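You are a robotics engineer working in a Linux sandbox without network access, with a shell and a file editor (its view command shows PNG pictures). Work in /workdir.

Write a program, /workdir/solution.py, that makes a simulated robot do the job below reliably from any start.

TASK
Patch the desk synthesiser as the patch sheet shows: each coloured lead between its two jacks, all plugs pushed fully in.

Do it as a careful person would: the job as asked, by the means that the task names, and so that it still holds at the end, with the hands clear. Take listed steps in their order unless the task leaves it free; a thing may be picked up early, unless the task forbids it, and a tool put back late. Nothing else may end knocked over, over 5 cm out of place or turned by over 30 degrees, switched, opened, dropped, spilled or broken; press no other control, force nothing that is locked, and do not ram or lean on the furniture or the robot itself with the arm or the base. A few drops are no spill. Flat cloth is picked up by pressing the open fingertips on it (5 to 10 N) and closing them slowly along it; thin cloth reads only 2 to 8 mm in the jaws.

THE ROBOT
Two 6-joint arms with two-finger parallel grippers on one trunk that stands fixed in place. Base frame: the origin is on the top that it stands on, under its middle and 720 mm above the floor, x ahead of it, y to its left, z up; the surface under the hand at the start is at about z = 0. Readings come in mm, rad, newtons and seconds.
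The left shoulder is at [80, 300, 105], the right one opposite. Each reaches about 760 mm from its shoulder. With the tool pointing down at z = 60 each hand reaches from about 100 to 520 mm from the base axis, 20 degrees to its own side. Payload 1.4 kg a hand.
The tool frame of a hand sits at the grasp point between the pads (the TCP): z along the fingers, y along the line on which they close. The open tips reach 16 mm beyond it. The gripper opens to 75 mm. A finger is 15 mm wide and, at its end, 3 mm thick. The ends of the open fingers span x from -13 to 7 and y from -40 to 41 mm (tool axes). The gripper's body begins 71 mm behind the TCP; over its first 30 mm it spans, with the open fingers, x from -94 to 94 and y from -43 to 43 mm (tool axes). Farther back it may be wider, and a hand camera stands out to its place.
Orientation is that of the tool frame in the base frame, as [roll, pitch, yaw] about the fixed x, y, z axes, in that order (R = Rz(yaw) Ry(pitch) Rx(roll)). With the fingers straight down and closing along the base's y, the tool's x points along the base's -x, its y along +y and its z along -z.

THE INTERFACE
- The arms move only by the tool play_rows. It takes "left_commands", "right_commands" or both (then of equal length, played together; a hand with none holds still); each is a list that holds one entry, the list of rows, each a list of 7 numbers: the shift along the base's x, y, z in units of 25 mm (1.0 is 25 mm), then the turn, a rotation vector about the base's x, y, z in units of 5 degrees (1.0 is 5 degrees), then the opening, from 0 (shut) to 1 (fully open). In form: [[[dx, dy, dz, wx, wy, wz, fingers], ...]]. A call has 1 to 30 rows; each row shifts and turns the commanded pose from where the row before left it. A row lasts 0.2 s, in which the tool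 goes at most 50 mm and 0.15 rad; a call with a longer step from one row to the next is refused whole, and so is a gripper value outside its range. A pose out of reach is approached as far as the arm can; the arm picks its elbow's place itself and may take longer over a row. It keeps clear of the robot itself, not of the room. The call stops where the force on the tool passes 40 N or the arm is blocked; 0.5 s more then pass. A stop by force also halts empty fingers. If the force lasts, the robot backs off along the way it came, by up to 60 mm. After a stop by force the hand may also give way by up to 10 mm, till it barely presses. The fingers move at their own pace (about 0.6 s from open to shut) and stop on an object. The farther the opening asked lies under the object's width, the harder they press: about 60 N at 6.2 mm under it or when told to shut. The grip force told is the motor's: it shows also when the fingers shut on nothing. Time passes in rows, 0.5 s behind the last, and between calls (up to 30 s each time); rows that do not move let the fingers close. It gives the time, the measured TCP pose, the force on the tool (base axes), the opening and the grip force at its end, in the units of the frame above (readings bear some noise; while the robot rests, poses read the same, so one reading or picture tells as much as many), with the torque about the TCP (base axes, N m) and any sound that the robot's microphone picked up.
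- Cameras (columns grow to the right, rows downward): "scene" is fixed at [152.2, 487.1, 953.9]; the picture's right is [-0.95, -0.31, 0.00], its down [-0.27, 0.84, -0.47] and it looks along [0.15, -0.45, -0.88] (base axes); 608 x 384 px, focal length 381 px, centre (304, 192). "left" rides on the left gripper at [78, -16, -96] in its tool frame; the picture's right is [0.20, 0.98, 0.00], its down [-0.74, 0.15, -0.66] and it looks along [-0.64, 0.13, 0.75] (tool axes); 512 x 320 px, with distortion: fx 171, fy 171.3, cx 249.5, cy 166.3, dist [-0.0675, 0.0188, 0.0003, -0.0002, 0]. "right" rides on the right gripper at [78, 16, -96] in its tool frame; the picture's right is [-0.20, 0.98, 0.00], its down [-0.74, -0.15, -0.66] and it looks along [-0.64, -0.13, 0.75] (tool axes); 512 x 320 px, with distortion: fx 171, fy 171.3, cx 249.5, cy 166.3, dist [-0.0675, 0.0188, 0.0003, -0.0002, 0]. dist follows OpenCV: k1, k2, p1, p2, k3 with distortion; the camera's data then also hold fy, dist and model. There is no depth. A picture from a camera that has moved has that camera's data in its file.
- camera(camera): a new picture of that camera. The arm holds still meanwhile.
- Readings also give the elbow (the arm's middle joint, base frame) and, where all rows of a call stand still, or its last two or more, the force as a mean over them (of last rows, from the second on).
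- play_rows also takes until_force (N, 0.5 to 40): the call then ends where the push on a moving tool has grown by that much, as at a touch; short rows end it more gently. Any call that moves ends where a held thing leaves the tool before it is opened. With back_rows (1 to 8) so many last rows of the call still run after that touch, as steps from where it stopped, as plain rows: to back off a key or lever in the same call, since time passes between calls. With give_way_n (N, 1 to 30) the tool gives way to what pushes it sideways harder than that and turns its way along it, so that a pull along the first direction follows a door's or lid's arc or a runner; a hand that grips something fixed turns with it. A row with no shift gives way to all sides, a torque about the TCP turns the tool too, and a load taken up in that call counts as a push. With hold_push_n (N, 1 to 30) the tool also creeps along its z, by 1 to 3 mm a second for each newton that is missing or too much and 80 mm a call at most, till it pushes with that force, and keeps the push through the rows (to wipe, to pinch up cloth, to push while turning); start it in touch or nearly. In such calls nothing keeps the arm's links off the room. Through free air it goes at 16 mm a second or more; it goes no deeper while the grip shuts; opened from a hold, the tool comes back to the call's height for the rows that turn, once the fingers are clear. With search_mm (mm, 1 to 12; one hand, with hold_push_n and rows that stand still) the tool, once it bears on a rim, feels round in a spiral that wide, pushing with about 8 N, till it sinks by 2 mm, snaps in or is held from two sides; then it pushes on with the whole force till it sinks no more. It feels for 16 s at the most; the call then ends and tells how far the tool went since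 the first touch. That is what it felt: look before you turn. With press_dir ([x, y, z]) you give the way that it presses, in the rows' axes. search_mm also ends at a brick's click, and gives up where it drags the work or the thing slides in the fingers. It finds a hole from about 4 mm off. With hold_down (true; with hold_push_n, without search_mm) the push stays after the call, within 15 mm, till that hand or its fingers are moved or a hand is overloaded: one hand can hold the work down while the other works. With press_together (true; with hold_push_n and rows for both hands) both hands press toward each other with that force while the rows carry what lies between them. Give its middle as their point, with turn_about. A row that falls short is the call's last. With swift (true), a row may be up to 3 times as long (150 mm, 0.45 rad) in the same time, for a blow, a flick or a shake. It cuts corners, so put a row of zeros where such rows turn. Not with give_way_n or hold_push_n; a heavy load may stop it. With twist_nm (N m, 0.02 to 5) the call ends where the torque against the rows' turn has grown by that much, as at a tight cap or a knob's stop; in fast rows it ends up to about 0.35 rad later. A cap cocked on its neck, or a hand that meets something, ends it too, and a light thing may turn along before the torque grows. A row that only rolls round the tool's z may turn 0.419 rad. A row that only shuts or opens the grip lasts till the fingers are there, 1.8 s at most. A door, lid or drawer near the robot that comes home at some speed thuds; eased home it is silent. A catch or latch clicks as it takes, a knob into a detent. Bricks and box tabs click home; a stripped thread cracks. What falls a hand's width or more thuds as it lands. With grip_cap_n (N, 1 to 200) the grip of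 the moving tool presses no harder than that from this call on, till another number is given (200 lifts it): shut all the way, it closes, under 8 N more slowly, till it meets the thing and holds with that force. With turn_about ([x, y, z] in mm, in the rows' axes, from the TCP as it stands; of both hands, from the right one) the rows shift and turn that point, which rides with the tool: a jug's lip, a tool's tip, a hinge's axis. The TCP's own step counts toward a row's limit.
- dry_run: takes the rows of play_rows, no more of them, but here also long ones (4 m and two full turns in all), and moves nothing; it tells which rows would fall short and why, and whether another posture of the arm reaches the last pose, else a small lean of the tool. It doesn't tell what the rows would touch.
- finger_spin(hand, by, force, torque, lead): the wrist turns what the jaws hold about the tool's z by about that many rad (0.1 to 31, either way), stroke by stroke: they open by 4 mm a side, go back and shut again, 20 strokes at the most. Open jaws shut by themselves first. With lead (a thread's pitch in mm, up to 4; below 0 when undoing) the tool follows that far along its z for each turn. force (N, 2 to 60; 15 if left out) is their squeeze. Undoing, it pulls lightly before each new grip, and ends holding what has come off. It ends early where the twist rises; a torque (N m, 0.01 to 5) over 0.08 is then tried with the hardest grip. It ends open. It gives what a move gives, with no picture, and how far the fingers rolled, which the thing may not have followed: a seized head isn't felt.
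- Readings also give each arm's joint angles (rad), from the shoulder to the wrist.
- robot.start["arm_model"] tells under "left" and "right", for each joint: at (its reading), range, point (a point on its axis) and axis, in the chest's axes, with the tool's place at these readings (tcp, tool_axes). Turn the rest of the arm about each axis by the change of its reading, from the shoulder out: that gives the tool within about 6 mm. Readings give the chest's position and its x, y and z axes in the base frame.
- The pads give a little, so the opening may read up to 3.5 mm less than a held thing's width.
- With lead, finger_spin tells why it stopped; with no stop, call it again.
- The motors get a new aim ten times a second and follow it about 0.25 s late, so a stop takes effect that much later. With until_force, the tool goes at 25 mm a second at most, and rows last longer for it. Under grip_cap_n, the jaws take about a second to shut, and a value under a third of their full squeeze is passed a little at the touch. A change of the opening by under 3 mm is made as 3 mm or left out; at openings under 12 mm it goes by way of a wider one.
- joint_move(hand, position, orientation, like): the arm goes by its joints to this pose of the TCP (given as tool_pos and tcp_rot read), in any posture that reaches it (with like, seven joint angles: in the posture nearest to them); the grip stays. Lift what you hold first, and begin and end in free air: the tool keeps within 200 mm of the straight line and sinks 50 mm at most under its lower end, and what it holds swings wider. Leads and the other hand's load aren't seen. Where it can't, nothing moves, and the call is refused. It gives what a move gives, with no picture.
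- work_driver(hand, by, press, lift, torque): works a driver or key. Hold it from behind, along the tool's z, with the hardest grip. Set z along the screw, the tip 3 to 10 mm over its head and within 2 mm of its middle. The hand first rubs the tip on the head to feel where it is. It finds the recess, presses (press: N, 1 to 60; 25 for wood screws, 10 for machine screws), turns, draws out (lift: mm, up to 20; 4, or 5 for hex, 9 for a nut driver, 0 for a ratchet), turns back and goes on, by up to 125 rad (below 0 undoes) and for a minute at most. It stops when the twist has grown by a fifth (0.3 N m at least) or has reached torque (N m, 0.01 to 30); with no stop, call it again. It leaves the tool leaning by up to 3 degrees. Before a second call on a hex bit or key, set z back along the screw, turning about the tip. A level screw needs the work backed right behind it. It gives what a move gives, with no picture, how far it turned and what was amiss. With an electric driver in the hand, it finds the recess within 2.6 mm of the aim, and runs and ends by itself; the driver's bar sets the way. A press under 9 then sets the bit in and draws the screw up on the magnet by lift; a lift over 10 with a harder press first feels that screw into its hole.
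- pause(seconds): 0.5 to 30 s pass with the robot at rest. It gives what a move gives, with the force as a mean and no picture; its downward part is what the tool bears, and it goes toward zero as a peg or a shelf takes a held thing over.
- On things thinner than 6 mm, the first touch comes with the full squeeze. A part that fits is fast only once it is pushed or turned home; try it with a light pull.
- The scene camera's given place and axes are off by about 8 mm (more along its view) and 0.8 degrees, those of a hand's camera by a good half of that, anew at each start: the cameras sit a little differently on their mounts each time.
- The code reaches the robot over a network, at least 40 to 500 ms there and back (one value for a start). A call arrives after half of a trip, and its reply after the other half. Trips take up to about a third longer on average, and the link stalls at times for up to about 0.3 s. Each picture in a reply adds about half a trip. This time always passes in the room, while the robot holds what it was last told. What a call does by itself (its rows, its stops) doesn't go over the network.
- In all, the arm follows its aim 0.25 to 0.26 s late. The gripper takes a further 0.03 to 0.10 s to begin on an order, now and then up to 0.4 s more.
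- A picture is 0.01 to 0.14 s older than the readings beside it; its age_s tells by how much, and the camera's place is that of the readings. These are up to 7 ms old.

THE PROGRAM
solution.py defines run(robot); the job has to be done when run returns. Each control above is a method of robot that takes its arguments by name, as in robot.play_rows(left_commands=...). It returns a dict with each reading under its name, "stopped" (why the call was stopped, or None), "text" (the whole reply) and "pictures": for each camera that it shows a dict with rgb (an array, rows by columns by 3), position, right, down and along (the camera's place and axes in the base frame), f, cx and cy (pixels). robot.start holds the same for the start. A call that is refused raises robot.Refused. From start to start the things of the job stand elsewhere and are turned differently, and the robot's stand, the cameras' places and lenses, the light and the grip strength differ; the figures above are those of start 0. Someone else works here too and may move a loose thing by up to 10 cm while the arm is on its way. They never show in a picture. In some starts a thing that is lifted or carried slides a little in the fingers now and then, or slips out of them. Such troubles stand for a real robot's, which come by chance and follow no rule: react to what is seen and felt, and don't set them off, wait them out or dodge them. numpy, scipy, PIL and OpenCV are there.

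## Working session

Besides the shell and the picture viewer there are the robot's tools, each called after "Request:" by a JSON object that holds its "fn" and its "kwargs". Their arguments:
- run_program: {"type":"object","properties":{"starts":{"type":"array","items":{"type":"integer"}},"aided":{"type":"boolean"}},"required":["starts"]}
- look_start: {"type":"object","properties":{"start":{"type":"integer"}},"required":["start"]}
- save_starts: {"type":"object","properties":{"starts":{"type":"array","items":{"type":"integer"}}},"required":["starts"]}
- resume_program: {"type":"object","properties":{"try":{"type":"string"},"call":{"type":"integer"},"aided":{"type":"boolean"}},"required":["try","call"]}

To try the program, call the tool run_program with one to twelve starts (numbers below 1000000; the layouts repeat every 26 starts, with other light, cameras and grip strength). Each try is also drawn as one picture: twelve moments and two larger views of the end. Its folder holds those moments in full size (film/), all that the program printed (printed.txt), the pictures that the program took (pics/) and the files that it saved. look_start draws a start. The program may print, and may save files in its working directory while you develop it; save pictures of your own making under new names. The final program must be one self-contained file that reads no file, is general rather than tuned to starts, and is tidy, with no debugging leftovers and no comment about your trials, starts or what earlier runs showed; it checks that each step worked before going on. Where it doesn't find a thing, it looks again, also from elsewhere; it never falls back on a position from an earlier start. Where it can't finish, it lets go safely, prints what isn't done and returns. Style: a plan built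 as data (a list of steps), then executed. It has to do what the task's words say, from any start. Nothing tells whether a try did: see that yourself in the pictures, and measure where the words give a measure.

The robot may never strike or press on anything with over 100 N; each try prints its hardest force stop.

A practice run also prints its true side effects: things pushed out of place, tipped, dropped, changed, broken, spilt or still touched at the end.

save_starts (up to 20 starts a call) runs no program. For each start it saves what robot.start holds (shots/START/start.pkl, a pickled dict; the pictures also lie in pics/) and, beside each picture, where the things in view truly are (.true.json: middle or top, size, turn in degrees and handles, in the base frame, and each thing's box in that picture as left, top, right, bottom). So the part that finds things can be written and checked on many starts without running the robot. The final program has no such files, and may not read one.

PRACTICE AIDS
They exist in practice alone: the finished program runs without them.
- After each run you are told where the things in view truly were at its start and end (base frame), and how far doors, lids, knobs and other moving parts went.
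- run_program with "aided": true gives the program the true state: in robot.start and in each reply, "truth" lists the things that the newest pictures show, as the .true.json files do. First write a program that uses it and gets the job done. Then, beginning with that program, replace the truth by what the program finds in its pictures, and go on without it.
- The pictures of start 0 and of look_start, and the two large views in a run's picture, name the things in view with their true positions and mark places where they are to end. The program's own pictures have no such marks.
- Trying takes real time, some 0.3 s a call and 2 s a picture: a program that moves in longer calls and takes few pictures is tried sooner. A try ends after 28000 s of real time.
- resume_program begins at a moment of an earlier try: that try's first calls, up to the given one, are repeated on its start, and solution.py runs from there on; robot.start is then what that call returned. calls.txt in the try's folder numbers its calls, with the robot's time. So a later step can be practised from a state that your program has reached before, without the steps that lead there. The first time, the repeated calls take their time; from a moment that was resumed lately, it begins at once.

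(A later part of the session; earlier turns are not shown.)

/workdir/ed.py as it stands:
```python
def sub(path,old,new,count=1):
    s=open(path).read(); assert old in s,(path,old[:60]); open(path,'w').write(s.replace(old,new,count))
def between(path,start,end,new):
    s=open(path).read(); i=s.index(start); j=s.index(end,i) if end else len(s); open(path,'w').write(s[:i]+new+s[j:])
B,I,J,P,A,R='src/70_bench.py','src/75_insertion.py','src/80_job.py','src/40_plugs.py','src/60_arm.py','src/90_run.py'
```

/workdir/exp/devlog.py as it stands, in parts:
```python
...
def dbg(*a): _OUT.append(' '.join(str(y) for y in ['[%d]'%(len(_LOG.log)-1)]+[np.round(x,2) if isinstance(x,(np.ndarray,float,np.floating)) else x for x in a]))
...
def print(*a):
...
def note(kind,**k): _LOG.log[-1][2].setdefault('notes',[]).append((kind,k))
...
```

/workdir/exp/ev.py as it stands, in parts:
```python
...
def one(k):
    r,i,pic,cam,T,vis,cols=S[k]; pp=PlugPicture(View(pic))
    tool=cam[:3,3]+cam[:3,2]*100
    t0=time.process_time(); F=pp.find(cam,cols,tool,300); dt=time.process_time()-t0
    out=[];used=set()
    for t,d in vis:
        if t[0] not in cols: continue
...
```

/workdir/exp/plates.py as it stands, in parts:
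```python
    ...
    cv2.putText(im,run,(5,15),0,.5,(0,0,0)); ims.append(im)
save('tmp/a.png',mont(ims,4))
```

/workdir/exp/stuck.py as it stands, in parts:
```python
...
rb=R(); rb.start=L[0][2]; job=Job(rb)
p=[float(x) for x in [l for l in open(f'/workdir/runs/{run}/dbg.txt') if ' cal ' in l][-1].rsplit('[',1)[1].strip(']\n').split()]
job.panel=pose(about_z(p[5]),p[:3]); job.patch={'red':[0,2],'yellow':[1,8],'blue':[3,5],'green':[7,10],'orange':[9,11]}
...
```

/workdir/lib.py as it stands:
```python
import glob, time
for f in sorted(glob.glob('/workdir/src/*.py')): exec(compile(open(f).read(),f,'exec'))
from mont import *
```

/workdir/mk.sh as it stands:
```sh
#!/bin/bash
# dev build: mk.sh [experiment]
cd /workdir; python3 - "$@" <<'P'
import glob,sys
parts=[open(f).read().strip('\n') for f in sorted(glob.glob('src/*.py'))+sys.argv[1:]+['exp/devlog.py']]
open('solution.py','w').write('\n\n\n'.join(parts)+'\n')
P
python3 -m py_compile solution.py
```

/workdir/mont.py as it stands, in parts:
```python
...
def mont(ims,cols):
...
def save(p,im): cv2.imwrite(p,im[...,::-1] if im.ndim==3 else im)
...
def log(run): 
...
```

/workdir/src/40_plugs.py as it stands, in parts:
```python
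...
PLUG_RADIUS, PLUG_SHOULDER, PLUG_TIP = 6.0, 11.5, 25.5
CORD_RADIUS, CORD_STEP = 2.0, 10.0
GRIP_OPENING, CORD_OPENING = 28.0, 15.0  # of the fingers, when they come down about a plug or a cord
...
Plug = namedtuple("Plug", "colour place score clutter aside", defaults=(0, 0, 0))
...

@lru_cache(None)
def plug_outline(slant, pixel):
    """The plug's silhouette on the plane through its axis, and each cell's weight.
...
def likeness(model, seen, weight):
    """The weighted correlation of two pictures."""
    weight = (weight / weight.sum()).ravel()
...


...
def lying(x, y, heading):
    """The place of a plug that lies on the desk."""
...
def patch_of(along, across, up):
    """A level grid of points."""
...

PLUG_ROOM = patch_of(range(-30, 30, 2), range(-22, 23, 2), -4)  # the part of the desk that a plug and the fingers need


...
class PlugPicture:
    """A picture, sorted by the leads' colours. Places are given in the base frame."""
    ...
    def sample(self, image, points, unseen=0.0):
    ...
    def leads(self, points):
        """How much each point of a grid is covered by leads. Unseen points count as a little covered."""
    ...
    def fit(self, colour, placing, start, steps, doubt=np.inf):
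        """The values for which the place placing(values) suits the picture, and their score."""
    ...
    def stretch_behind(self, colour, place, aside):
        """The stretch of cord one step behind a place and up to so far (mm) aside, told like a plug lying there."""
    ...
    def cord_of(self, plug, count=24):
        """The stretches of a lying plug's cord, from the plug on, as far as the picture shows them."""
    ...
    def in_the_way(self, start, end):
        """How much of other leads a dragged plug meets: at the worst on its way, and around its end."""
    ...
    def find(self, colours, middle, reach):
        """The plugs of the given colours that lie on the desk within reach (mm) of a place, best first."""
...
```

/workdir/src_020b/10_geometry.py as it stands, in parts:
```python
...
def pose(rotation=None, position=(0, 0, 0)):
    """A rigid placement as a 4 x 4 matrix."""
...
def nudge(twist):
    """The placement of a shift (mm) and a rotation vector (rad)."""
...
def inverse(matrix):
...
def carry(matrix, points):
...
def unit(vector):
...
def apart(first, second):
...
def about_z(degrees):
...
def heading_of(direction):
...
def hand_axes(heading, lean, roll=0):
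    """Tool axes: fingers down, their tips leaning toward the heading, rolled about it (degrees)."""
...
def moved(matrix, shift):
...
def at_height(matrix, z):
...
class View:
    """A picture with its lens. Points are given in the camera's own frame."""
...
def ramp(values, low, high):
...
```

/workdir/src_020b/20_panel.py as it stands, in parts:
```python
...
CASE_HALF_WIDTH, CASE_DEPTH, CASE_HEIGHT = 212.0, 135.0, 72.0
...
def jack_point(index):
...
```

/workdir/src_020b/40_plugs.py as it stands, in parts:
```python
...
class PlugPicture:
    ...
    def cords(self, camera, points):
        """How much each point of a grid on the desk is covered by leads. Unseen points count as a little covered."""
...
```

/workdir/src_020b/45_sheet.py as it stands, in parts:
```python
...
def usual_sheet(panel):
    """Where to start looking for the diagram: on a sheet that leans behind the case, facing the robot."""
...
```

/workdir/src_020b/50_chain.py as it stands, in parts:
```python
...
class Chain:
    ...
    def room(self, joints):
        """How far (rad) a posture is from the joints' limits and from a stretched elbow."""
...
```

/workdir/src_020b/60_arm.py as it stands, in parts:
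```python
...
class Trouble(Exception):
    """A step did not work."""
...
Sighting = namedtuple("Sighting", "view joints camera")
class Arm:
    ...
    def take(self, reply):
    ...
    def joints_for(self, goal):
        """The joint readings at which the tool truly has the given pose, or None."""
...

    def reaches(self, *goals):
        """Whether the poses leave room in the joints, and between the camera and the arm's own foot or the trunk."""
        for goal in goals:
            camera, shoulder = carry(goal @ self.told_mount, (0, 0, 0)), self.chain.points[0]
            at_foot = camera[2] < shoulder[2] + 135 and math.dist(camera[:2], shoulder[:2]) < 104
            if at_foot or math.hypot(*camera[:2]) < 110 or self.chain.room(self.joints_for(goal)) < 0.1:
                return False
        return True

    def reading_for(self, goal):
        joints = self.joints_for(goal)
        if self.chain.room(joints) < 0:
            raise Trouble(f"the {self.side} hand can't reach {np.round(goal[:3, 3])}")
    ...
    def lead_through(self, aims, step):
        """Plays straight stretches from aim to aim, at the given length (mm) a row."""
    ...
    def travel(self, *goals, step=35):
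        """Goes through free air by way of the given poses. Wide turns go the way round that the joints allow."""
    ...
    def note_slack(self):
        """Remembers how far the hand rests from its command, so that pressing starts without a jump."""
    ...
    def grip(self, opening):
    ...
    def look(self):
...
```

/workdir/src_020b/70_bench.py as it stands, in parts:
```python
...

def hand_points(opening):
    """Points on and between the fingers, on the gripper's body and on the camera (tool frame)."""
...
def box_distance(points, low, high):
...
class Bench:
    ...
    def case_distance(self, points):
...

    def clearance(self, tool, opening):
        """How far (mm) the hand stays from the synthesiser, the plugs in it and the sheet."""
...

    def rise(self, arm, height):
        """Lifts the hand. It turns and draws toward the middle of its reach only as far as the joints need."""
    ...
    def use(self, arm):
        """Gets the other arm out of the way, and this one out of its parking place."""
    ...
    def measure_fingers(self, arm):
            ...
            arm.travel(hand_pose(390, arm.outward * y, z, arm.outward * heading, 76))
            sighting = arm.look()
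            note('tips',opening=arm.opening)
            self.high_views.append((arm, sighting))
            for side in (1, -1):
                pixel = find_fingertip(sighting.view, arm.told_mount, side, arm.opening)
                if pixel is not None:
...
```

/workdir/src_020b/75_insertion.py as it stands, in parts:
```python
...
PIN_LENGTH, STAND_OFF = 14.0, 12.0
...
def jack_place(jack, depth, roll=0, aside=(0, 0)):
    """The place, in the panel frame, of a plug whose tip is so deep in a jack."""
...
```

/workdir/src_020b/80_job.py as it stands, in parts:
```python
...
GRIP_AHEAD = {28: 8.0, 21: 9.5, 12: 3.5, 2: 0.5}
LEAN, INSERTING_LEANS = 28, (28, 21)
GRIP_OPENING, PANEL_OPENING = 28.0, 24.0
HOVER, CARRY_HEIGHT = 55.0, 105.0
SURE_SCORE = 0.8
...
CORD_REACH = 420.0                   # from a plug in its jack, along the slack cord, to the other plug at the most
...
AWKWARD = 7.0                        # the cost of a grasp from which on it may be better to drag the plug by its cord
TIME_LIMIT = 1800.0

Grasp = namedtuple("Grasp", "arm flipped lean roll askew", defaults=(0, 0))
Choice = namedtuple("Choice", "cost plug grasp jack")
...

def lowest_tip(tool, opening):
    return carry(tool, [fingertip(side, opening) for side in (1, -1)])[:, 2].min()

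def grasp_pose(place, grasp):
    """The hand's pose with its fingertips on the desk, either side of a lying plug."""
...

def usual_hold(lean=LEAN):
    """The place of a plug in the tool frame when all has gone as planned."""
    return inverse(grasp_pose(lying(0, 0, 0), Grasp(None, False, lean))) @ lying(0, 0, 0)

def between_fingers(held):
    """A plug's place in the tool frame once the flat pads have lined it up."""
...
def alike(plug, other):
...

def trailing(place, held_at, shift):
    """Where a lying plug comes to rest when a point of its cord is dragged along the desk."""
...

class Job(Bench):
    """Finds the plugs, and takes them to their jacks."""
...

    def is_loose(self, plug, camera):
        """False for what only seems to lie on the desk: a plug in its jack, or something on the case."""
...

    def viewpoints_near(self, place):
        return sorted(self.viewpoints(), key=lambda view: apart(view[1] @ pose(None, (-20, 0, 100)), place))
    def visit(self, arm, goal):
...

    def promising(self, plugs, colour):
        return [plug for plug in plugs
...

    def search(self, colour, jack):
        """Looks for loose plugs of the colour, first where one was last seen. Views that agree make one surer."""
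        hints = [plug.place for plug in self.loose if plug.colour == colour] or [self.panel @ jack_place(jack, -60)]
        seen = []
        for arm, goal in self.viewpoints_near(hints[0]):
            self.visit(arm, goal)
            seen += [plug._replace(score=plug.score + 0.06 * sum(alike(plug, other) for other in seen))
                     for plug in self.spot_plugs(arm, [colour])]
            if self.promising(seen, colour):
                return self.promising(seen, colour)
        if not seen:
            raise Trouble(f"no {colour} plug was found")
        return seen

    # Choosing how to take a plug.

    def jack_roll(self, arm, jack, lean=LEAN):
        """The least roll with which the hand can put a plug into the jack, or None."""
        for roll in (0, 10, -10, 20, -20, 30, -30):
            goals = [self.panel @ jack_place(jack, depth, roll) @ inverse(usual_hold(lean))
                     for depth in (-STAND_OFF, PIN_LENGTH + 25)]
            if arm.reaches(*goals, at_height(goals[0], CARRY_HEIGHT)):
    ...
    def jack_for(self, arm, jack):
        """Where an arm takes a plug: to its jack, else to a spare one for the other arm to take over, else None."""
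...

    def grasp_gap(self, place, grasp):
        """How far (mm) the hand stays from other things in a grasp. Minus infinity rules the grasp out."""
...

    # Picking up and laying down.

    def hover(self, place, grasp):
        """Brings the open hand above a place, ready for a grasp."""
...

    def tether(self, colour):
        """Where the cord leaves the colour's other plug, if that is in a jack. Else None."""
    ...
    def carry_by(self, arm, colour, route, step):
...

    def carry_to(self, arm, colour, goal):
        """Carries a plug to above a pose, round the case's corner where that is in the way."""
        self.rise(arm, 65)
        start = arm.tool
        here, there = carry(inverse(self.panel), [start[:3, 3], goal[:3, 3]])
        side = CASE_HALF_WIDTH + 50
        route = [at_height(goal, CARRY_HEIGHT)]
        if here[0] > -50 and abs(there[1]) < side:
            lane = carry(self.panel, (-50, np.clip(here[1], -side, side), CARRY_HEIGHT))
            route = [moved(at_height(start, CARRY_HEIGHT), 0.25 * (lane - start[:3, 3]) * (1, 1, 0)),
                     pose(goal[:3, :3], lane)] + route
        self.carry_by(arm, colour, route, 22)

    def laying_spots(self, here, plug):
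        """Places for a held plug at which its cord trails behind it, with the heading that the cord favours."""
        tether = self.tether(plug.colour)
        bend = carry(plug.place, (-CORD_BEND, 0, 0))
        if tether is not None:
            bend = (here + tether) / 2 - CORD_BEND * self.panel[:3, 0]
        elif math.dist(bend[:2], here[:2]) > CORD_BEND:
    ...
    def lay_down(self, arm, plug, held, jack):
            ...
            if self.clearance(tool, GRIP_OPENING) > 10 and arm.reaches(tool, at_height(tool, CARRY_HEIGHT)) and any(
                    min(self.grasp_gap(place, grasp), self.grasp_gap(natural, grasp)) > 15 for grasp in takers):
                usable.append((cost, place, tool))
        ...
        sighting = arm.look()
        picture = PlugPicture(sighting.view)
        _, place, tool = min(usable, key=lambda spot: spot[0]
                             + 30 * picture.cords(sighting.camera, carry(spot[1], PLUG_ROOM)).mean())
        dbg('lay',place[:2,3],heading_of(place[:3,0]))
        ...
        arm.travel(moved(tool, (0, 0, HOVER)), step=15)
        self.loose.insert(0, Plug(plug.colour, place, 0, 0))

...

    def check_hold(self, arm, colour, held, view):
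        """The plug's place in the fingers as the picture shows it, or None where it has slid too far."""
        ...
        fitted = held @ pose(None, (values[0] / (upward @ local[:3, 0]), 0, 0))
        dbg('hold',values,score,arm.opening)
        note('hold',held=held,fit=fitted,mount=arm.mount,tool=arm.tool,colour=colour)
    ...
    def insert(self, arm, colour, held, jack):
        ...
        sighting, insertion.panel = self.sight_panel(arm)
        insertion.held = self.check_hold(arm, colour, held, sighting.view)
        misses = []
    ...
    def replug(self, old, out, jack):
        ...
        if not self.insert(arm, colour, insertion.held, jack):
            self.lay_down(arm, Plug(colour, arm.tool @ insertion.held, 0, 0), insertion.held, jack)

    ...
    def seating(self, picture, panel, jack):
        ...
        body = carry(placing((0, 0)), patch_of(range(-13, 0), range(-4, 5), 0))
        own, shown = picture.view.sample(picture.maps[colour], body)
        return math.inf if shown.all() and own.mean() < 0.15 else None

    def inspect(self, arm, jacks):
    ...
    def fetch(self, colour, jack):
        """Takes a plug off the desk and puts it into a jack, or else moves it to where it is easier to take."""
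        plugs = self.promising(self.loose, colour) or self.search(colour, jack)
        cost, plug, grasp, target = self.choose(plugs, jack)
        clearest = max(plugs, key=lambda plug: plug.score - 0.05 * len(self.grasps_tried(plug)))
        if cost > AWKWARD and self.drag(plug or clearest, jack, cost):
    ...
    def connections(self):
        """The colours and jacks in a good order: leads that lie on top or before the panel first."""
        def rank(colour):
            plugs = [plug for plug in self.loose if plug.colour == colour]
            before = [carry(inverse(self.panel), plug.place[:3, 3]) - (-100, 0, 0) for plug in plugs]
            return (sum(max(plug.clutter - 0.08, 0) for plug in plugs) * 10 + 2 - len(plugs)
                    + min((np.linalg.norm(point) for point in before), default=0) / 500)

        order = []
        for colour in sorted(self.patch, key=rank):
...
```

```bash
cd /workdir && python3 - <<'E'
from ed import *
sub(J,'''GRIP_OPENING, PANEL_OPENING = 28.0, 24.0
''','''PANEL_OPENING = 24.0
''')
sub(J,'''PLUG_ROOM = patch_of(range(-30, 30, 2), range(-22, 23, 2), -4)  # the part of the desk that a plug and the fingers need
''','''WORK_HALF_WIDTH = 400.0              # farther from the panel's middle, other things may stand on the desk
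''')
sub(J,'TIME_LIMIT = 1800.0','TIME_LIMIT = 2000.0')
between(J,'Grasp = namedtuple','def lowest_tip','''Grasp = namedtuple("Grasp", "arm flipped lean roll askew opening", defaults=(0, 0, GRIP_OPENING))
Choice = namedtuple("Choice", "cost plug grasp jack", defaults=(None, None, None))
Drag = namedtuple("Drag", "cost plug stretch grasp shift", defaults=(None, None, None, None))


def cheapest(options, surcharge, best):
    """The option that costs least with its surcharge, or the best so far. Surcharges are only worked out as needed."""
    for option in sorted(options, key=lambda option: option.cost):
        if option.cost < best.cost:
            cost = option.cost + surcharge(option, best.cost - option.cost)
            if cost < best.cost:
                best = option._replace(cost=cost)
    return best


''')
between(J,'def grasp_pose','def usual_hold','''def grasp_pose(plug, grasp):
    """The hand's pose with its fingertips on the desk, either side of a lying plug or stretch of cord."""
    ahead = 0 if grasp.flipped else GRIP_AHEAD[grasp.lean]
    tool = pose(hand_axes(180 * grasp.flipped + grasp.askew, grasp.lean), (-ahead, 0, 0))
    tool = at_height(tool, -PLUG_RADIUS - lowest_tip(tool, 0))
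    tool = plug.place @ nudge([0, plug.aside, 0, math.radians(grasp.roll), 0, 0]) @ tool
    return moved(tool, (0, 0, -lowest_tip(tool, grasp.opening)))


''')
sub(J,'inverse(grasp_pose(lying(0, 0, 0), Grasp(None, False, lean)))','inverse(grasp_pose(Plug(None, lying(0, 0, 0)), Grasp(None, False, lean)))')
between(J,'def trailing','class Job','''def trailing(drag, stiffness=1.0):
    """Where a dragged plug comes to rest: behind the hand on a limp cord, carried sideways more on a stiff one."""
    start, held_at = drag.plug.place[:3, 3], drag.stretch.place[:3, 3]
    point, span = start, math.dist(start, held_at)
    for hand in held_at + np.outer(np.linspace(0, 1, 9), drag.shift):
        point = hand + min(span, math.dist(point, hand)) * unit(point - hand)
    point = point + stiffness * min(45 / span, 0.7) * (start + drag.shift - point)
    return lying(*point[:2], heading_of(point - held_at - drag.shift))


''')
between(J,'    def is_loose','    def viewpoints_near','''    def is_loose(self, plug, eye):
        """False for what only seems to lie on the desk: a plug in its jack, or something on the case or the sheet."""
        sight = unit(plug.place[:3, 3] - eye)
        for jack, colour in self.seated.items():
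            offset = (self.panel @ jack_place(jack, PIN_LENGTH))[:3, 3] - eye
            if colour == plug.colour and np.linalg.norm(np.cross(offset, sight)) < 14:
                return False
        return self.room_at(np.linspace(plug.place[:3, 3], eye, 40)) > -2

    def spot_plugs(self, arm, colours, reach=300):
        """Looks from where the hand is, and updates what is known of the loose plugs. Gives the picture and its plugs."""
        sighting = arm.look()
        picture = PlugPicture(sighting)
        found = [plug for plug in picture.find(colours, arm.tool[:3, 3], reach) if self.is_loose(plug, picture.eye)]
        note('plugs',found=[tuple(p) for p in found],camera=sighting.camera,panel=self.panel,seated=dict(self.seated))
        dbg(arm.side,'sees',*['%s%.2f/%.2f%+d(%d,%d,%d)'%(p.colour[0],p.score,p.clutter,p.aside,*p.place[:2,3],heading_of(p.place[:3,0])) for p in found])
        for colour in colours:
            fresh = [plug for plug in found if plug.colour == colour and plug.score > SURE_SCORE]
            older = [plug for plug in self.loose if plug.colour == colour
                     and all(apart(plug.place, other.place) > 20 for other in fresh)]
            count = 2 - list(self.seated.values()).count(colour)
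            self.loose = [plug for plug in self.loose if plug.colour != colour] + (fresh + older)[:count]
        return picture, found

''')
between(J,'    def promising','    # Choosing how','''    def search(self, colour, jack):
        """Looks for loose plugs of the colour, first where one was last seen.

        An unclear one counts only near the synthesiser, and only after two views have agreed on it or all have failed.
        """
        hints = [plug.place for plug in self.loose if plug.colour == colour] or [self.panel @ jack_place(jack, -60)]
        unclear = []
        for arm, goal in self.viewpoints_near(hints[0]):
            self.visit(arm, goal)
            _, found = self.spot_plugs(arm, [colour])
            clear = [plug for plug in found if plug.score > SURE_SCORE]
            found = [plug for plug in found if self.sideways(plug.place) < WORK_HALF_WIDTH]
            agreed = [plug for plug in found if any(alike(plug, other) for other in unclear) and not self.grasps_tried(plug)]
            if clear or agreed:
                return clear or agreed
            unclear += found
        if not unclear:
            raise Trouble(f"no {colour} plug was found")
        return unclear

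''')
between(J,'    def grasp_gap','    # Picking up and','''    def grasp_gap(self, plug, grasp):
        """How far (mm) the hand stays from other things in a grasp. Minus infinity rules the grasp out."""
        poses = [moved(grasp_pose(plug, grasp), (0, 0, up)) for up in (0, HOVER)]
        gap = min(self.clearance(tool, grasp.opening) for tool in poses)
        return gap if gap > 3 and grasp.arm.reaches(*poses) else -math.inf

    def crowding(self, choice, _):
        return min(self.grasp_gap(choice.plug, choice.grasp) - 12, 0) ** 2 / 36

    def grasps_tried(self, plug):
        return [grasp for place, grasp in self.tried if apart(place, plug.place) < 15]

    def targets(self, jack):
        """For each arm and lean with which a plug can go straight into a jack: that jack, and what it costs."""
        targets = {}
        for arm, lean in product(self.arms, INSERTING_LEANS):
            target = self.jack_for(arm, jack)
            roll = None if target is None else self.jack_roll(arm, target, lean)
            if roll is not None:
                targets[arm, False, lean] = target, abs(roll) / 25 + 3 * (target != jack) + 0.5 * (lean != LEAN)
        return targets

    def choose(self, plugs, targets, limit=math.inf):
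        """The plug and the grasp that promise the least trouble.

        The plug nearer to the case goes first, since the cord would drag it against the case.
        """
        inner = min(plugs, key=lambda plug: self.case_distance(plug.place[:3, 3]))
        options = []
        for plug in plugs:
            earlier = self.grasps_tried(plug)
            own = 10 * plug.clutter + 20 * max(SURE_SCORE - plug.score, 0) + 2 * len(earlier) + 0.6 * (plug is not inner)
            for arm, flipped, lean, roll in product(self.arms, (False, True), GRIP_AHEAD, (0, 12, -12, 24, -24)):
                grasp = Grasp(arm, flipped, lean, roll)
                target, onward = targets.get((arm, flipped, lean), (None, 4))
                cost = (own + onward + earlier.count(grasp) + (roll / 18) ** 2 + 2 * flipped + (LEAN - lean) / 20
                        - arm.outward * plug.place[1, 3] / 1000)
                options.append(Choice(cost, plug, grasp, target))
        return cheapest(options, self.crowding, Choice(limit))

''')
between(J,'    def hover','    def tether','''    def hover(self, plug, grasp):
        """Brings the open hand above a plug or stretch of cord, ready for a grasp."""
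        arm, goal = grasp.arm, moved(grasp_pose(plug, grasp), (0, 0, HOVER))
        self.tried.append((plug.place, grasp))
        self.use(arm)
        self.rise(arm, CARRY_HEIGHT)
        arm.fingers = GRIP_OPENING
        arm.travel(*[each for each in (at_height(goal, CARRY_HEIGHT), goal) if arm.reaches(each)])

    def touch_down(self, arm, goal):
        """Lowers the hand until the desk stops it."""
        arm.shift(moved(goal, (0, 0, 13)))
        if arm.tool[2, 3] - goal[2, 3] < 26:
            arm.note_slack()
            for deeper, lag in ((0, 7), (7, 4), (12, 4)):
                arm.lead_through([arm.reading_for(moved(goal, (0, 0, -deeper))) @ arm.slack], 5)
                if arm.tool[2, 3] - goal[2, 3] + deeper > lag:
                    break
        dbg('touch',lowest_tip(arm.tool,arm.opening),arm.force)
        if lowest_tip(arm.tool, arm.opening) > 6.5:
            raise Trouble(f"something is in the {arm.side} fingers' way")

    def close_on(self, plug, grasp):
        """Sets the fingertips on the desk either side of a plug or cord and closes them. Gives the desk's height there."""
        arm, goal = grasp.arm, grasp_pose(plug, grasp)
        arm.fingers = grasp.opening
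        self.touch_down(arm, goal)
        if np.any(np.abs((arm.tool[:3, 3] - goal[:3, 3]) @ plug.place[:3, :2]) > (3, 4)):
            arm.shift(moved(arm.tool, (0, 0, 10)))
            self.touch_down(arm, goal)
        desk = np.clip(lowest_tip(arm.tool, arm.opening), -2, 2)
        dbg('down',(arm.tool[:3, 3] - goal[:3, 3]) @ plug.place[:3, :3],desk)
        if abs(grasp.roll) > 15:  # the lower fingertip leaves the desk as it closes
            arm.grip(min(17, grasp.opening))
            arm.lead_through([moved(arm.aim, (0, 0, -4))], 5)
        arm.grip(0)
        return desk

    def forget(self, plug):
        """Drops a plug from those known to lie on the desk. The lead's other plug may have moved with it."""
        self.loose = [other._replace(score=0) if other.colour == plug.colour else other for other in self.loose
                      if other.colour != plug.colour or apart(other.place, plug.place) > 9]

    def pick(self, plug, grasp):
        """Takes a plug off the desk. Gives its place in the tool frame, or None if it doesn't lie as thought."""
        arm = grasp.arm
        self.hover(plug, grasp)
        picture, found = self.spot_plugs(arm, [plug.colour], 130)
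        near = min((other for other in found if alike(plug, other)), default=None,
                   key=lambda other: other.clutter - other.score)
        if near is None:
            self.loose = [other for other in self.loose if apart(other.place, plug.place) > 9]
        if near is None or near.clutter > max(plug.clutter + 0.2, 0.5) or self.grasp_gap(near, grasp) < 0:
            return None
        height = self.close_on(near, grasp) + 1  # the closing pads lift the plug a little
        self.forget(near)
        if not arm.holds_plug:
            raise Trouble(f"the fingers closed to {arm.opening} mm, not on the {plug.colour} plug")
        sight = near.place[:3, 3] - picture.eye
        return between_fingers(inverse(arm.tool) @ moved(near.place, sight * height / sight[2]))

    def choose_stretch(self, arm, plug, stretches):
        """The stretch of a plug's cord that an arm grips best, with the grasp."""
        options = []
        for stretch in stretches:
            own = 8 * stretch.clutter + apart(stretch.place, plug.place) / 70 + len(self.grasps_tried(stretch))
            options += [Choice(own + lean / 30 + abs(roll) / 20 + abs(askew) / 35, stretch,
                               Grasp(arm, flipped, lean, roll, askew, CORD_OPENING + abs(askew) / 4))
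                        for flipped, lean, roll, askew in product((False, True), GRIP_AHEAD, (0, 20, -20), (0, 25, -25, 50, -50))]
        return cheapest(options, self.crowding, Choice(9))

    def plan_drag(self, plugs, targets, picture, limit):
        """Where to grip a plug's cord and which way to drag it, so that the plug ends where it is easy to take."""
        tether = self.tether(plugs[0].colour)

        def outcome(drag, allowed):
            tool, end = moved(grasp_pose(drag.stretch, drag.grasp), drag.shift), trailing(drag)
            if (apart(end, drag.plug.place) < 20 or self.clearance(tool, GRIP_OPENING) < 10
                    or self.sideways(tool) > max(self.sideways(drag.stretch.place) + 50, WORK_HALF_WIDTH)
                    or tether is not None and math.dist(tool[:3, 3], tether) + apart(tool, end) > CORD_REACH
                    or not drag.grasp.arm.reaches(tool, moved(tool, (0, 0, HOVER)))):
                return math.inf
            swept, clutter = picture.in_the_way(drag.plug.place, end)
            cost = 8 * swept + max(60 - self.case_distance(end[:3, 3]), 0) / 20
            for place in (end, trailing(drag, 0), trailing(drag, 1.4)):
                cost += min(self.choose([Plug(drag.plug.colour, place, 1, 2 * clutter)], targets, 3 * (allowed - cost)).cost, 12) / 3
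            return cost

        options = []
        for plug, arm in product(plugs, self.arms):
            cost, stretch, grasp, _ = self.choose_stretch(arm, plug, picture.cord_of(plug))
            options += [Drag(cost + 0.5 + length / 100 + abs(turn) / 120, plug, stretch, grasp,
                             -length * about_z(turn) @ stretch.place[:3, 0])
                        for length, turn in product((45, 80, 120), range(-120, 121, 30)) if stretch]
        return cheapest(options, outcome, Drag(limit))

    def drag(self, plug, jack, limit):
        """Drags an awkward plug into the open by its cord, if that costs less than the limit. Tells whether it did."""
        self.tried.append((plug.place, None))
        for arm, goal in self.viewpoints_near(plug.place @ pose(None, (-80, 0, 0)))[:4]:
            self.visit(arm, goal)
            picture, found = self.spot_plugs(arm, [plug.colour])
            plugs = [other for other in found if other.score > SURE_SCORE and apart(other.place, plug.place) < 30]
            drag = self.plan_drag(plugs or [plug], self.targets(jack), picture, limit)
            if drag.plug:
                break
        else:
            return False
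        _, plug, stretch, grasp, shift = drag
        arm = grasp.arm
        dbg('drag',plug.colour,plug.place[:2,3],heading_of(plug.place[:3,0]),'at',stretch.place[:2,3],heading_of(stretch.place[:3,0]),arm.side,grasp[1:],shift,'to',trailing(drag)[:2,3],heading_of(trailing(drag)[:3,0]),drag.cost)
        self.hover(stretch, grasp)
        stretch = PlugPicture(arm.look()).stretch_behind(plug.colour, stretch.place @ pose(None, (CORD_STEP, 0, 0)), 7)
        dbg('stretch',stretch.place[:2,3],heading_of(stretch.place[:3,0]),*stretch[2:])
        if stretch.score < 0.5 or self.grasp_gap(stretch, grasp) < 0:
            raise Trouble(f"the {plug.colour} cord doesn't lie as thought")
        self.close_on(stretch, grasp)
        dbg('cord held',arm.opening)
        self.forget(plug)
        self.loose.insert(0, Plug(plug.colour, trailing(drag)))
        start = moved(arm.tool, (0, 0, 12))
        arm.travel(start, moved(start, shift), step=12)
        arm.grip(GRIP_OPENING)
        arm.travel(moved(start, shift + (0, 0, HOVER - 12)), step=15)
        return True

''')
between(J,'    def carry_to','    def laying_spots','''    def carry_to(self, arm, colour, goal):
        """Carries a plug to above a pose, round the case's corner where that is in the way.

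        From far back it goes round higher up, so that a cord which runs past the corner isn't drawn under it.
        """
        self.rise(arm, 65)
        start = arm.tool
        here, there = carry(inverse(self.panel), [start[:3, 3], goal[:3, 3]])
        side = CASE_HALF_WIDTH + 50
        route = [at_height(goal, CARRY_HEIGHT)]
        if here[0] > -50 and abs(there[1]) < side:
            lane = pose(goal[:3, :3], carry(self.panel, (-50, np.clip(here[1], -side, side), CARRY_HEIGHT)))
            higher = 0 if self.tether(colour) is None else 100 * ramp(here[0], 60, 140)
            lanes = [moved(lane, (0, 0, up)) @ nudge([0, 0, 0, 0, -up / 350, 0]) for up in (higher, 100)]
            route = [moved(at_height(start, CARRY_HEIGHT), 0.25 * (lane - start)[:3, 3] * (1, 1, 0)),
                     next((each for each in lanes if arm.reaches(each)), lane)] + route
        self.carry_by(arm, colour, route, 22)

''')
sub(J,'min(self.grasp_gap(place, grasp), self.grasp_gap(natural, grasp)) > 15 for grasp in takers):','''all(self.grasp_gap(Plug(plug.colour, each), grasp) > 15 for each in (place, natural)) for grasp in takers):''')
sub(J,'''        sighting = arm.look()
        picture = PlugPicture(sighting.view)
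        _, place, tool = min(usable, key=lambda spot: spot[0]
                             + 30 * picture.cords(sighting.camera, carry(spot[1], PLUG_ROOM)).mean())
''','''        picture = PlugPicture(arm.look())
        _, place, tool = min(usable, key=lambda spot: spot[0] + 30 * picture.leads(carry(spot[1], PLUG_ROOM)).mean())
''')
sub(J,'self.loose.insert(0, Plug(plug.colour, place, 0, 0))','self.loose.insert(0, Plug(plug.colour, place))')
between(J,'    def check_hold','        dbg(\'hold\'','''    def check_hold(self, arm, colour, held, picture):
        """The plug's place in the fingers as the picture shows it, or None where it has slid too far."""
        place = arm.tool @ held
        upward = np.cross(unit(place[:3, 3] - picture.eye), place[:3, 1])
        values, score = picture.fit(colour, lambda values: moved(place, values @ [upward, place[:3, 1]]),
                                    np.zeros(2), (1.5, 1), np.array([3, 0.7]))
        fitted = held @ pose(None, (values[0] / (upward @ place[:3, 0]), 0, 0))
''')
sub(J,'self.check_hold(arm, colour, held, sighting.view)','self.check_hold(arm, colour, held, PlugPicture(sighting))')
sub(J,'Plug(colour, arm.tool @ insertion.held, 0, 0)','Plug(colour, arm.tool @ insertion.held)')
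sub(J,'''        own, shown = picture.view.sample(picture.maps[colour], body)
        return math.inf if shown.all() and own.mean() < 0.15 else None
''','''        return math.inf if picture.sample(picture.maps[colour], body, 1).mean() < 0.15 else None
''')
sub(J,'''        picture = PlugPicture(sighting.view)
        return [self.seating(picture, inverse(sighting.camera) @ panel, jack) for jack in jacks]
''','''        picture = PlugPicture(sighting)
        return [self.seating(picture, panel, jack) for jack in jacks]
''')
sub(J,'''        plugs = self.promising(self.loose, colour) or self.search(colour, jack)
        cost, plug, grasp, target = self.choose(plugs, jack)
''','''        plugs = [plug for plug in self.loose if plug.colour == colour and plug.score > SURE_SCORE
                 and len(self.grasps_tried(plug)) < 3] or self.search(colour, jack)
        cost, plug, grasp, target = self.choose(plugs, self.targets(jack))
''')
between(J,'        def rank(colour)','        order = []','''        def rank(colour):
            plugs = [plug for plug in self.loose if plug.colour == colour]
            return min((10 * max(plug.clutter - 0.15, 0) + (2 - len(plugs)) / 4
                        + math.dist(plug.place[:3, 3], carry(self.panel, (-100, 0, 0))) / 500 for plug in plugs), default=3)

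''')
sub(J,'leads that lie on top or before the panel first','leads that lie near the panel and uncovered first')
between(B,'    def clearance','    def rise','''    def sideways(self, place):
        """How far (mm) a place is to either side of the panel's middle."""
        return abs(carry(inverse(self.panel), place[:3, 3])[1])

    def room_at(self, points):
        """How far (mm) the points stay from the synthesiser and the sheet."""
        sheet = usual_sheet(self.panel) if self.sheet is None else self.sheet
        return min(self.case_distance(points).min(),
                   box_distance(carry(inverse(sheet), points), (-5, -215, -220), (150, 215, 115)).min())

    def clearance(self, tool, opening):
        """How far (mm) the hand stays from the synthesiser, the plugs in it and the sheet."""
        points = carry(tool, hand_points(opening))
        local = carry(inverse(self.panel), points)
        return min([self.room_at(points)]
                   + [box_distance(local - jack_point(jack), (-35, -5, -50), (0, 5, 6)).min() for jack in self.seated])

''')
sub(B,'def hand_points(opening):','@lru_cache(None)\ndef hand_points(opening):')
between(A,'    def reaches','    def reading_for','''    def reaches(self, *goals):
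        """Whether the poses leave room in the joints, and between the hand and the arm's own foot or the trunk."""
        shoulder = self.chain.points[0]
        for goal in goals:
            camera, tcp = carry(goal, [self.told_mount[:3, 3], (0, 0, 0)])
            at_foot = any(point[2] < shoulder[2] + above and math.dist(point[:2], shoulder[:2]) < gap
                          for point, above, gap in ((camera, 135, 104), (tcp, 40, 122)))
            if at_foot or math.hypot(*camera[:2]) < 110 or self.chain.room(self.joints_for(goal)) < 0.1:
                return False
        return True

''')
E
./mk.sh; grep -n "promising\|\.cords(\|grasp_pose(\|grasp_gap(\|close_on(\|hover(" src/*.py | cut -c1-170
```

```text
src/80_job.py:37:def grasp_pose(plug, grasp):
src/80_job.py:48:    return inverse(grasp_pose(Plug(None, lying(0, 0, 0)), Grasp(None, False, lean))) @ lying(0, 0, 0)
src/80_job.py:182:    def grasp_gap(self, plug, grasp):
src/80_job.py:184:        poses = [moved(grasp_pose(plug, grasp), (0, 0, up)) for up in (0, HOVER)]
src/80_job.py:189:        return min(self.grasp_gap(choice.plug, choice.grasp) - 12, 0) ** 2 / 36
src/80_job.py:224:    def hover(self, plug, grasp):
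src/80_job.py:226:        arm, goal = grasp.arm, moved(grasp_pose(plug, grasp), (0, 0, HOVER))
src/80_job.py:246:    def close_on(self, plug, grasp):
src/80_job.py:248:        arm, goal = grasp.arm, grasp_pose(plug, grasp)
src/80_job.py:270:        self.hover(plug, grasp)
src/80_job.py:276:        if near is None or near.clutter > max(plug.clutter + 0.2, 0.5) or self.grasp_gap(near, grasp) < 0:
src/80_job.py:278:        height = self.close_on(near, grasp) + 1  # the closing pads lift the plug a little
src/80_job.py:300:            tool, end = moved(grasp_pose(drag.stretch, drag.grasp), drag.shift), trailing(drag)
src/80_job.py:335:        self.hover(stretch, grasp)
src/80_job.py:338:        if stretch.score < 0.5 or self.grasp_gap(stretch, grasp) < 0:
src/80_job.py:340:        self.close_on(stretch, grasp)
src/80_job.py:428:                    all(self.grasp_gap(Plug(plug.colour, each), grasp) > 15 for each in (place, natural)) for grasp in takers):
```

```bash
cd /workdir && python3 - <<'E'
from ed import *
sub(J,'''        arm.fingers = GRIP_OPENING
        arm.travel(*[each''','''        arm.fingers = grasp.opening
        arm.travel(*[each''')
sub(J,'''        arm.fingers = grasp.opening
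        self.touch_down(arm, goal)
        if np''','''        self.touch_down(arm, goal)
        if np''')
sub(J,'''                cost += min(self.choose([Plug(drag.plug.colour, place, 1, 2 * clutter)], targets, 3 * (allowed - cost)).cost, 12) / 3
''','''                limit = min(3 * (allowed - cost) + 0.1, 12)
                cost += self.choose([Plug(drag.plug.colour, place, 1, 2 * clutter)], targets, limit).cost / 3
''')
sub('exp/ev.py','PlugPicture(View(pic))','PlugPicture(Sighting(View(pic),None,cam))')
sub('exp/ev.py','pp.find(cam,cols','pp.find(cols')
E
cat > exp/dragt.py <<'E'
import sys,time,re; sys.path.insert(0,'/workdir')
from lib import *
def dbg(*a): print(*a)
class R: pass
ims=[]
for a in sys.argv[1:]:
    run,i,c,jack,seated=a.split(':'); L=log(run); n,k,r=L[int(i)]; nt=dict(r['notes'])['plugs']
    rb=R(); rb.start=L[0][2]; job=Job(rb)
    p=[float(x) for x in [l for l in open(f'/workdir/runs/{run}/dbg.txt') if ' cal ' in l][-1].rsplit('[',1)[1].strip(']\n').split()]
    job.panel=nt.get('panel',pose(about_z(p[5]),p[:3])); job.patch={'red':[0,2],'yellow':[1,8],'blue':[3,5],'green':[7,10],'orange':[9,11]}
    job.seated=nt.get('seated') or {j:next(c for c in job.patch if j in job.patch[c]) for j in map(int,filter(None,seated.split(',')))}
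    col=next(x for x in job.patch if x[0]==c)
    pp=PlugPicture(Sighting(View(r['pictures'][k['camera']]),None,nt['camera']))
    plugs=[q for q in pp.find([col],pp.eye+nt['camera'][:3,2]*100,300) if job.is_loose(q,pp.eye)]
    f=lambda pl:'(%d,%d,%d)'%(*pl[:2,3],heading_of(pl[:3,0]))
    print(a,[f(q.place)+'%.2f/%.2f%+d'%q[2:] for q in plugs])
    plugs=[q for q in plugs if q.score>0.8] or plugs[:1]
    if not plugs: continue
    t=time.time(); tg=job.targets(int(jack)); ch=job.choose(plugs,tg); t1=time.time()
    d=job.plan_drag(plugs,tg,pp,ch.cost)
    print('   pick %.1f'%ch.cost,ch.grasp and (ch.grasp.arm.side,ch.grasp[1:]),'%.1fs %.1fs'%(t1-t,time.time()-t1),'drag %.1f'%d.cost,d.stretch and (f(d.plug.place),'at',f(d.stretch.place),'%.2f/%.2f%+d'%d.stretch[2:],d.grasp.arm.side,d.grasp[1:],np.round(d.shift),f(trailing(d))))
    c0=plugs[0].place[:3,3]; st=np.arange(-170,130,0.8)
    g=patch_of(c0[0]-st-40,c0[1]-st-20,4); im=np.ascontiguousarray(pp.view.sample(pp.view.rgb,carry(pp.to_camera,g))[0]); im=(255*(im/255.)**0.7).astype(np.uint8)
    Q=lambda x:(int((c0[1]-20-x[1]+170)/0.8),int((c0[0]-40-x[0]+170)/0.8))
    cv2.polylines(im,[np.array([Q(x) for x in carry(job.panel,[(0,212,0),(0,-212,0),(135,-212,0),(135,212,0)])])],True,(255,255,255),1)
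    for q in plugs:
        for s in pp.cord_of(q): cv2.circle(im,Q(s.place[:3,3]),1,(255,255,255),-1)
    if d.plug:
        cv2.arrowedLine(im,Q(d.stretch.place[:3,3]),Q(d.stretch.place[:3,3]+d.shift),(255,0,255),1)
        for sf in (0,1,1.4): e=trailing(d,sf); cv2.line(im,Q(carry(e,(-20,0,0))),Q(carry(e,(20,0,0))),(0,255,255),2 if sf==1 else 1)
    cv2.putText(im,a[:22],(3,12),0,.45,(255,255,0)); ims.append(im)
save('tmp/a.png',mont(ims,4))
E
./mk.sh; grep -n "sees" runs/020_start13/dbg.txt | sed -n 1,22p | cut -c1-120; python3 exp/dragt.py 020_start7:232:b:5:0,1,2,3,8 020_start10:154:b:3:0,2,9,11 020_start10:463:g:10:0,2,9,11,1,8,5 020_start10:489:g:10:0,2,9,11,1,8,5 020_start10:504:g:10:0,2,9,11,1,8,5 020_start20:203:b:3:0,2,1,8,9,11 020_start20:292:b:3:0,2,1,8,9,11 020_start20:414:b:3:0,2,1,8,9,11 020_start22:206:r:0:3,5,1,8,7,10 020_start25:277:o:11:0,2,3,5,1,8,7,10
```

```text
24:[43] right sees o0.95/0.00(290,-501,-2) o0.95/0.00(291,-461,-3) y0.94/0.00(366,-300,-13) g0.94/0.00(440,-346,0) g0.93
25:[45] right sees y0.96/0.00(374,-261,-13) y0.96/0.00(365,-300,-13) g0.95/0.00(439,-386,-1) g0.94/0.00(439,-345,0) o0.7
26:[49] left sees r0.96/0.06(482,363,-26) r0.95/0.02(462,327,-26) b0.95/0.00(326,282,-3) b0.94/0.00(323,241,-4) y0.68/0.
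29:[51] left sees b0.95/0.00(322,243,-3) b0.93/0.00(324,283,-2)
42:[71] left sees b0.96/0.00(320,278,27)
44:[73] left sees b0.95/0.00(319,279,28)
60:[98] right sees y0.97/0.00(365,-301,-14) y0.93/0.19(375,-262,-14)
73:[118] right sees
74:[120] right sees y0.96/0.06(276,-223,-28)
86:[148] right sees g0.96/0.00(438,-387,0) g0.94/0.00(438,-346,0)
99:[168] right sees g0.95/0.02(346,-339,-22)
101:[170] right sees g0.94/0.00(345,-338,-22)
115:[193] left sees r0.97/0.02(477,363,-27) r0.97/0.02(458,327,-27)
128:[213] left sees r0.96/0.05(366,325,12)
130:[215] left sees r0.97/0.03(365,325,11)
144:[238] right sees o0.97/0.03(289,-459,-1) o0.97/0.00(288,-500,-1)
157:[258] right sees o0.96/0.00(257,-442,-52)
159:[260] right sees o0.97/0.00(255,-442,-52)
182:[294] right sees y0.95/0.00(162,-230,-77)
184:[298] left sees y0.96/0.00(161,-232,-77)
020_start7:232:b:5:0,1,2,3,8 ['(272,329,29)0.96/0.03+0']
   pick inf None 0.1s 1.8s drag 5.0 ('(272,329,29)', 'at', '(211,294,29)', '0.62/0.03+0', 'left', (False, 2, 0, 0, 15.0), array([  2., 120.,   0.]), '(265,415,1)')
020_start10:154:b:3:0,2,9,11 ['(321,370,-20)0.85/0.59-6', '(325,388,-32)0.81/0.72+6']
   pick 5.6 ('left', (False, 28, 0, 0, 28.0)) 0.1s 7.7s drag 1.4 ('(325,388,-32)', 'at', '(292,410,-32)', '1.00/0.00+0', 'left', (False, 2, 0, 0, 15.0), array([-38.,  24.,   0.]), '(287,412,-33)')
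020_start10:463:g:10:0,2,9,11,1,8,5 ['(352,-157,-19)0.92/0.76-6', '(343,-166,-14)0.91/0.64+6']
   pick 6.8 ('right', (False, 28, 0, 0, 28.0)) 0.1s 0.3s drag 1.7 ('(343,-166,-14)', 'at', '(304,-156,-14)', '1.00/0.00+0', 'right', (False, 2, 0, 0, 15.0), array([-43., -12.,   0.]), '(300,-174,-8)')
020_start10:489:g:10:0,2,9,11,1,8,5 ['(275,-212,3)0.92/0.89+6', '(270,-200,-5)0.91/0.82-6']
   pick 8.0 ('right', (False, 28, 0, 0, 28.0)) 0.1s 0.6s drag 1.7 ('(270,-200,-5)', 'at', '(230,-196,-5)', '1.00/0.00+0', 'right', (False, 2, 0, 0, 15.0), array([-37.,  26.,   0.]), '(233,-178,-11)')
020_start10:504:g:10:0,2,9,11,1,8,5 ['(274,-222,1)0.92/0.95+6', '(273,-210,-3)0.92/0.94-6']
   pick 9.2 ('right', (False, 28, 0, 0, 28.0)) 0.1s 0.8s drag 1.7 ('(273,-210,-3)', 'at', '(233,-207,-3)', '0.99/0.00+0', 'right', (False, 2, 0, 0, 15.0), array([-37.,  25.,   0.]), '(235,-189,-9)')
020_start20:203:b:3:0,2,1,8,9,11 ['(225,286,39)0.89/0.73-6', '(225,270,51)0.77/0.65+6']
   pick 7.0 ('left', (False, 28, 0, 0, 28.0)) 0.1s 1.3s drag 4.8 ('(225,286,39)', 'at', '(194,260,39)', '1.00/0.00+0', 'right', (False, 21, 20, 0, 15.0), array([-62., -51.,   0.]), '(163,235,39)')
020_start20:292:b:3:0,2,1,8,9,11 ['(226,286,40)0.90/0.60-6', '(226,270,52)0.85/0.69+6', '(250,512,155)0.67/1.93+0']
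   pick 6.3 ('left', (False, 28, 0, 0, 28.0)) 0.1s 1.1s drag 2.3 ('(226,270,52)', 'at', '(201,238,52)', '1.00/0.00+0', 'left', (False, 2, 0, 0, 15.0), array([ 17., -42.,   0.]), '(235,231,63)')
020_start20:414:b:3:0,2,1,8,9,11 ['(226,286,39)0.85/0.73-6', '(227,269,51)0.84/0.78+6']
   pick 7.5 ('left', (False, 28, 0, 0, 28.0)) 0.1s 1.1s drag 2.3 ('(227,269,51)', 'at', '(202,238,51)', '1.00/0.00+0', 'left', (False, 2, 0, 0, 15.0), array([ 16., -42.,   0.]), '(236,230,62)')
020_start22:206:r:0:3,5,1,8,7,10 ['(267,310,55)0.90/1.26-6', '(276,298,60)0.89/1.11+6']
   pick 10.8 ('left', (False, 28, 0, 0, 28.0)) 0.1s 3.0s drag 1.6 ('(267,310,55)', 'at', '(244,277,55)', '1.00/0.00+0', 'left', (False, 2, 0, 0, 15.0), array([-41., -19.,   0.]), '(229,288,49)')
020_start25:277:o:11:0,2,3,5,1,8,7,10 ['(202,-190,87)0.93/1.62-3', '(214,-188,86)0.91/1.37+3']
   pick 13.5 ('right', (False, 28, 0, 0, 28.0)) 0.1s 5.4s drag 3.7 ('(214,-188,86)', 'at', '(214,-258,90)', '1.00/0.00+0', 'right', (False, 2, 0, 0, 15.0), array([  62., -103.,    0.]), '(266,-293,98)')
```

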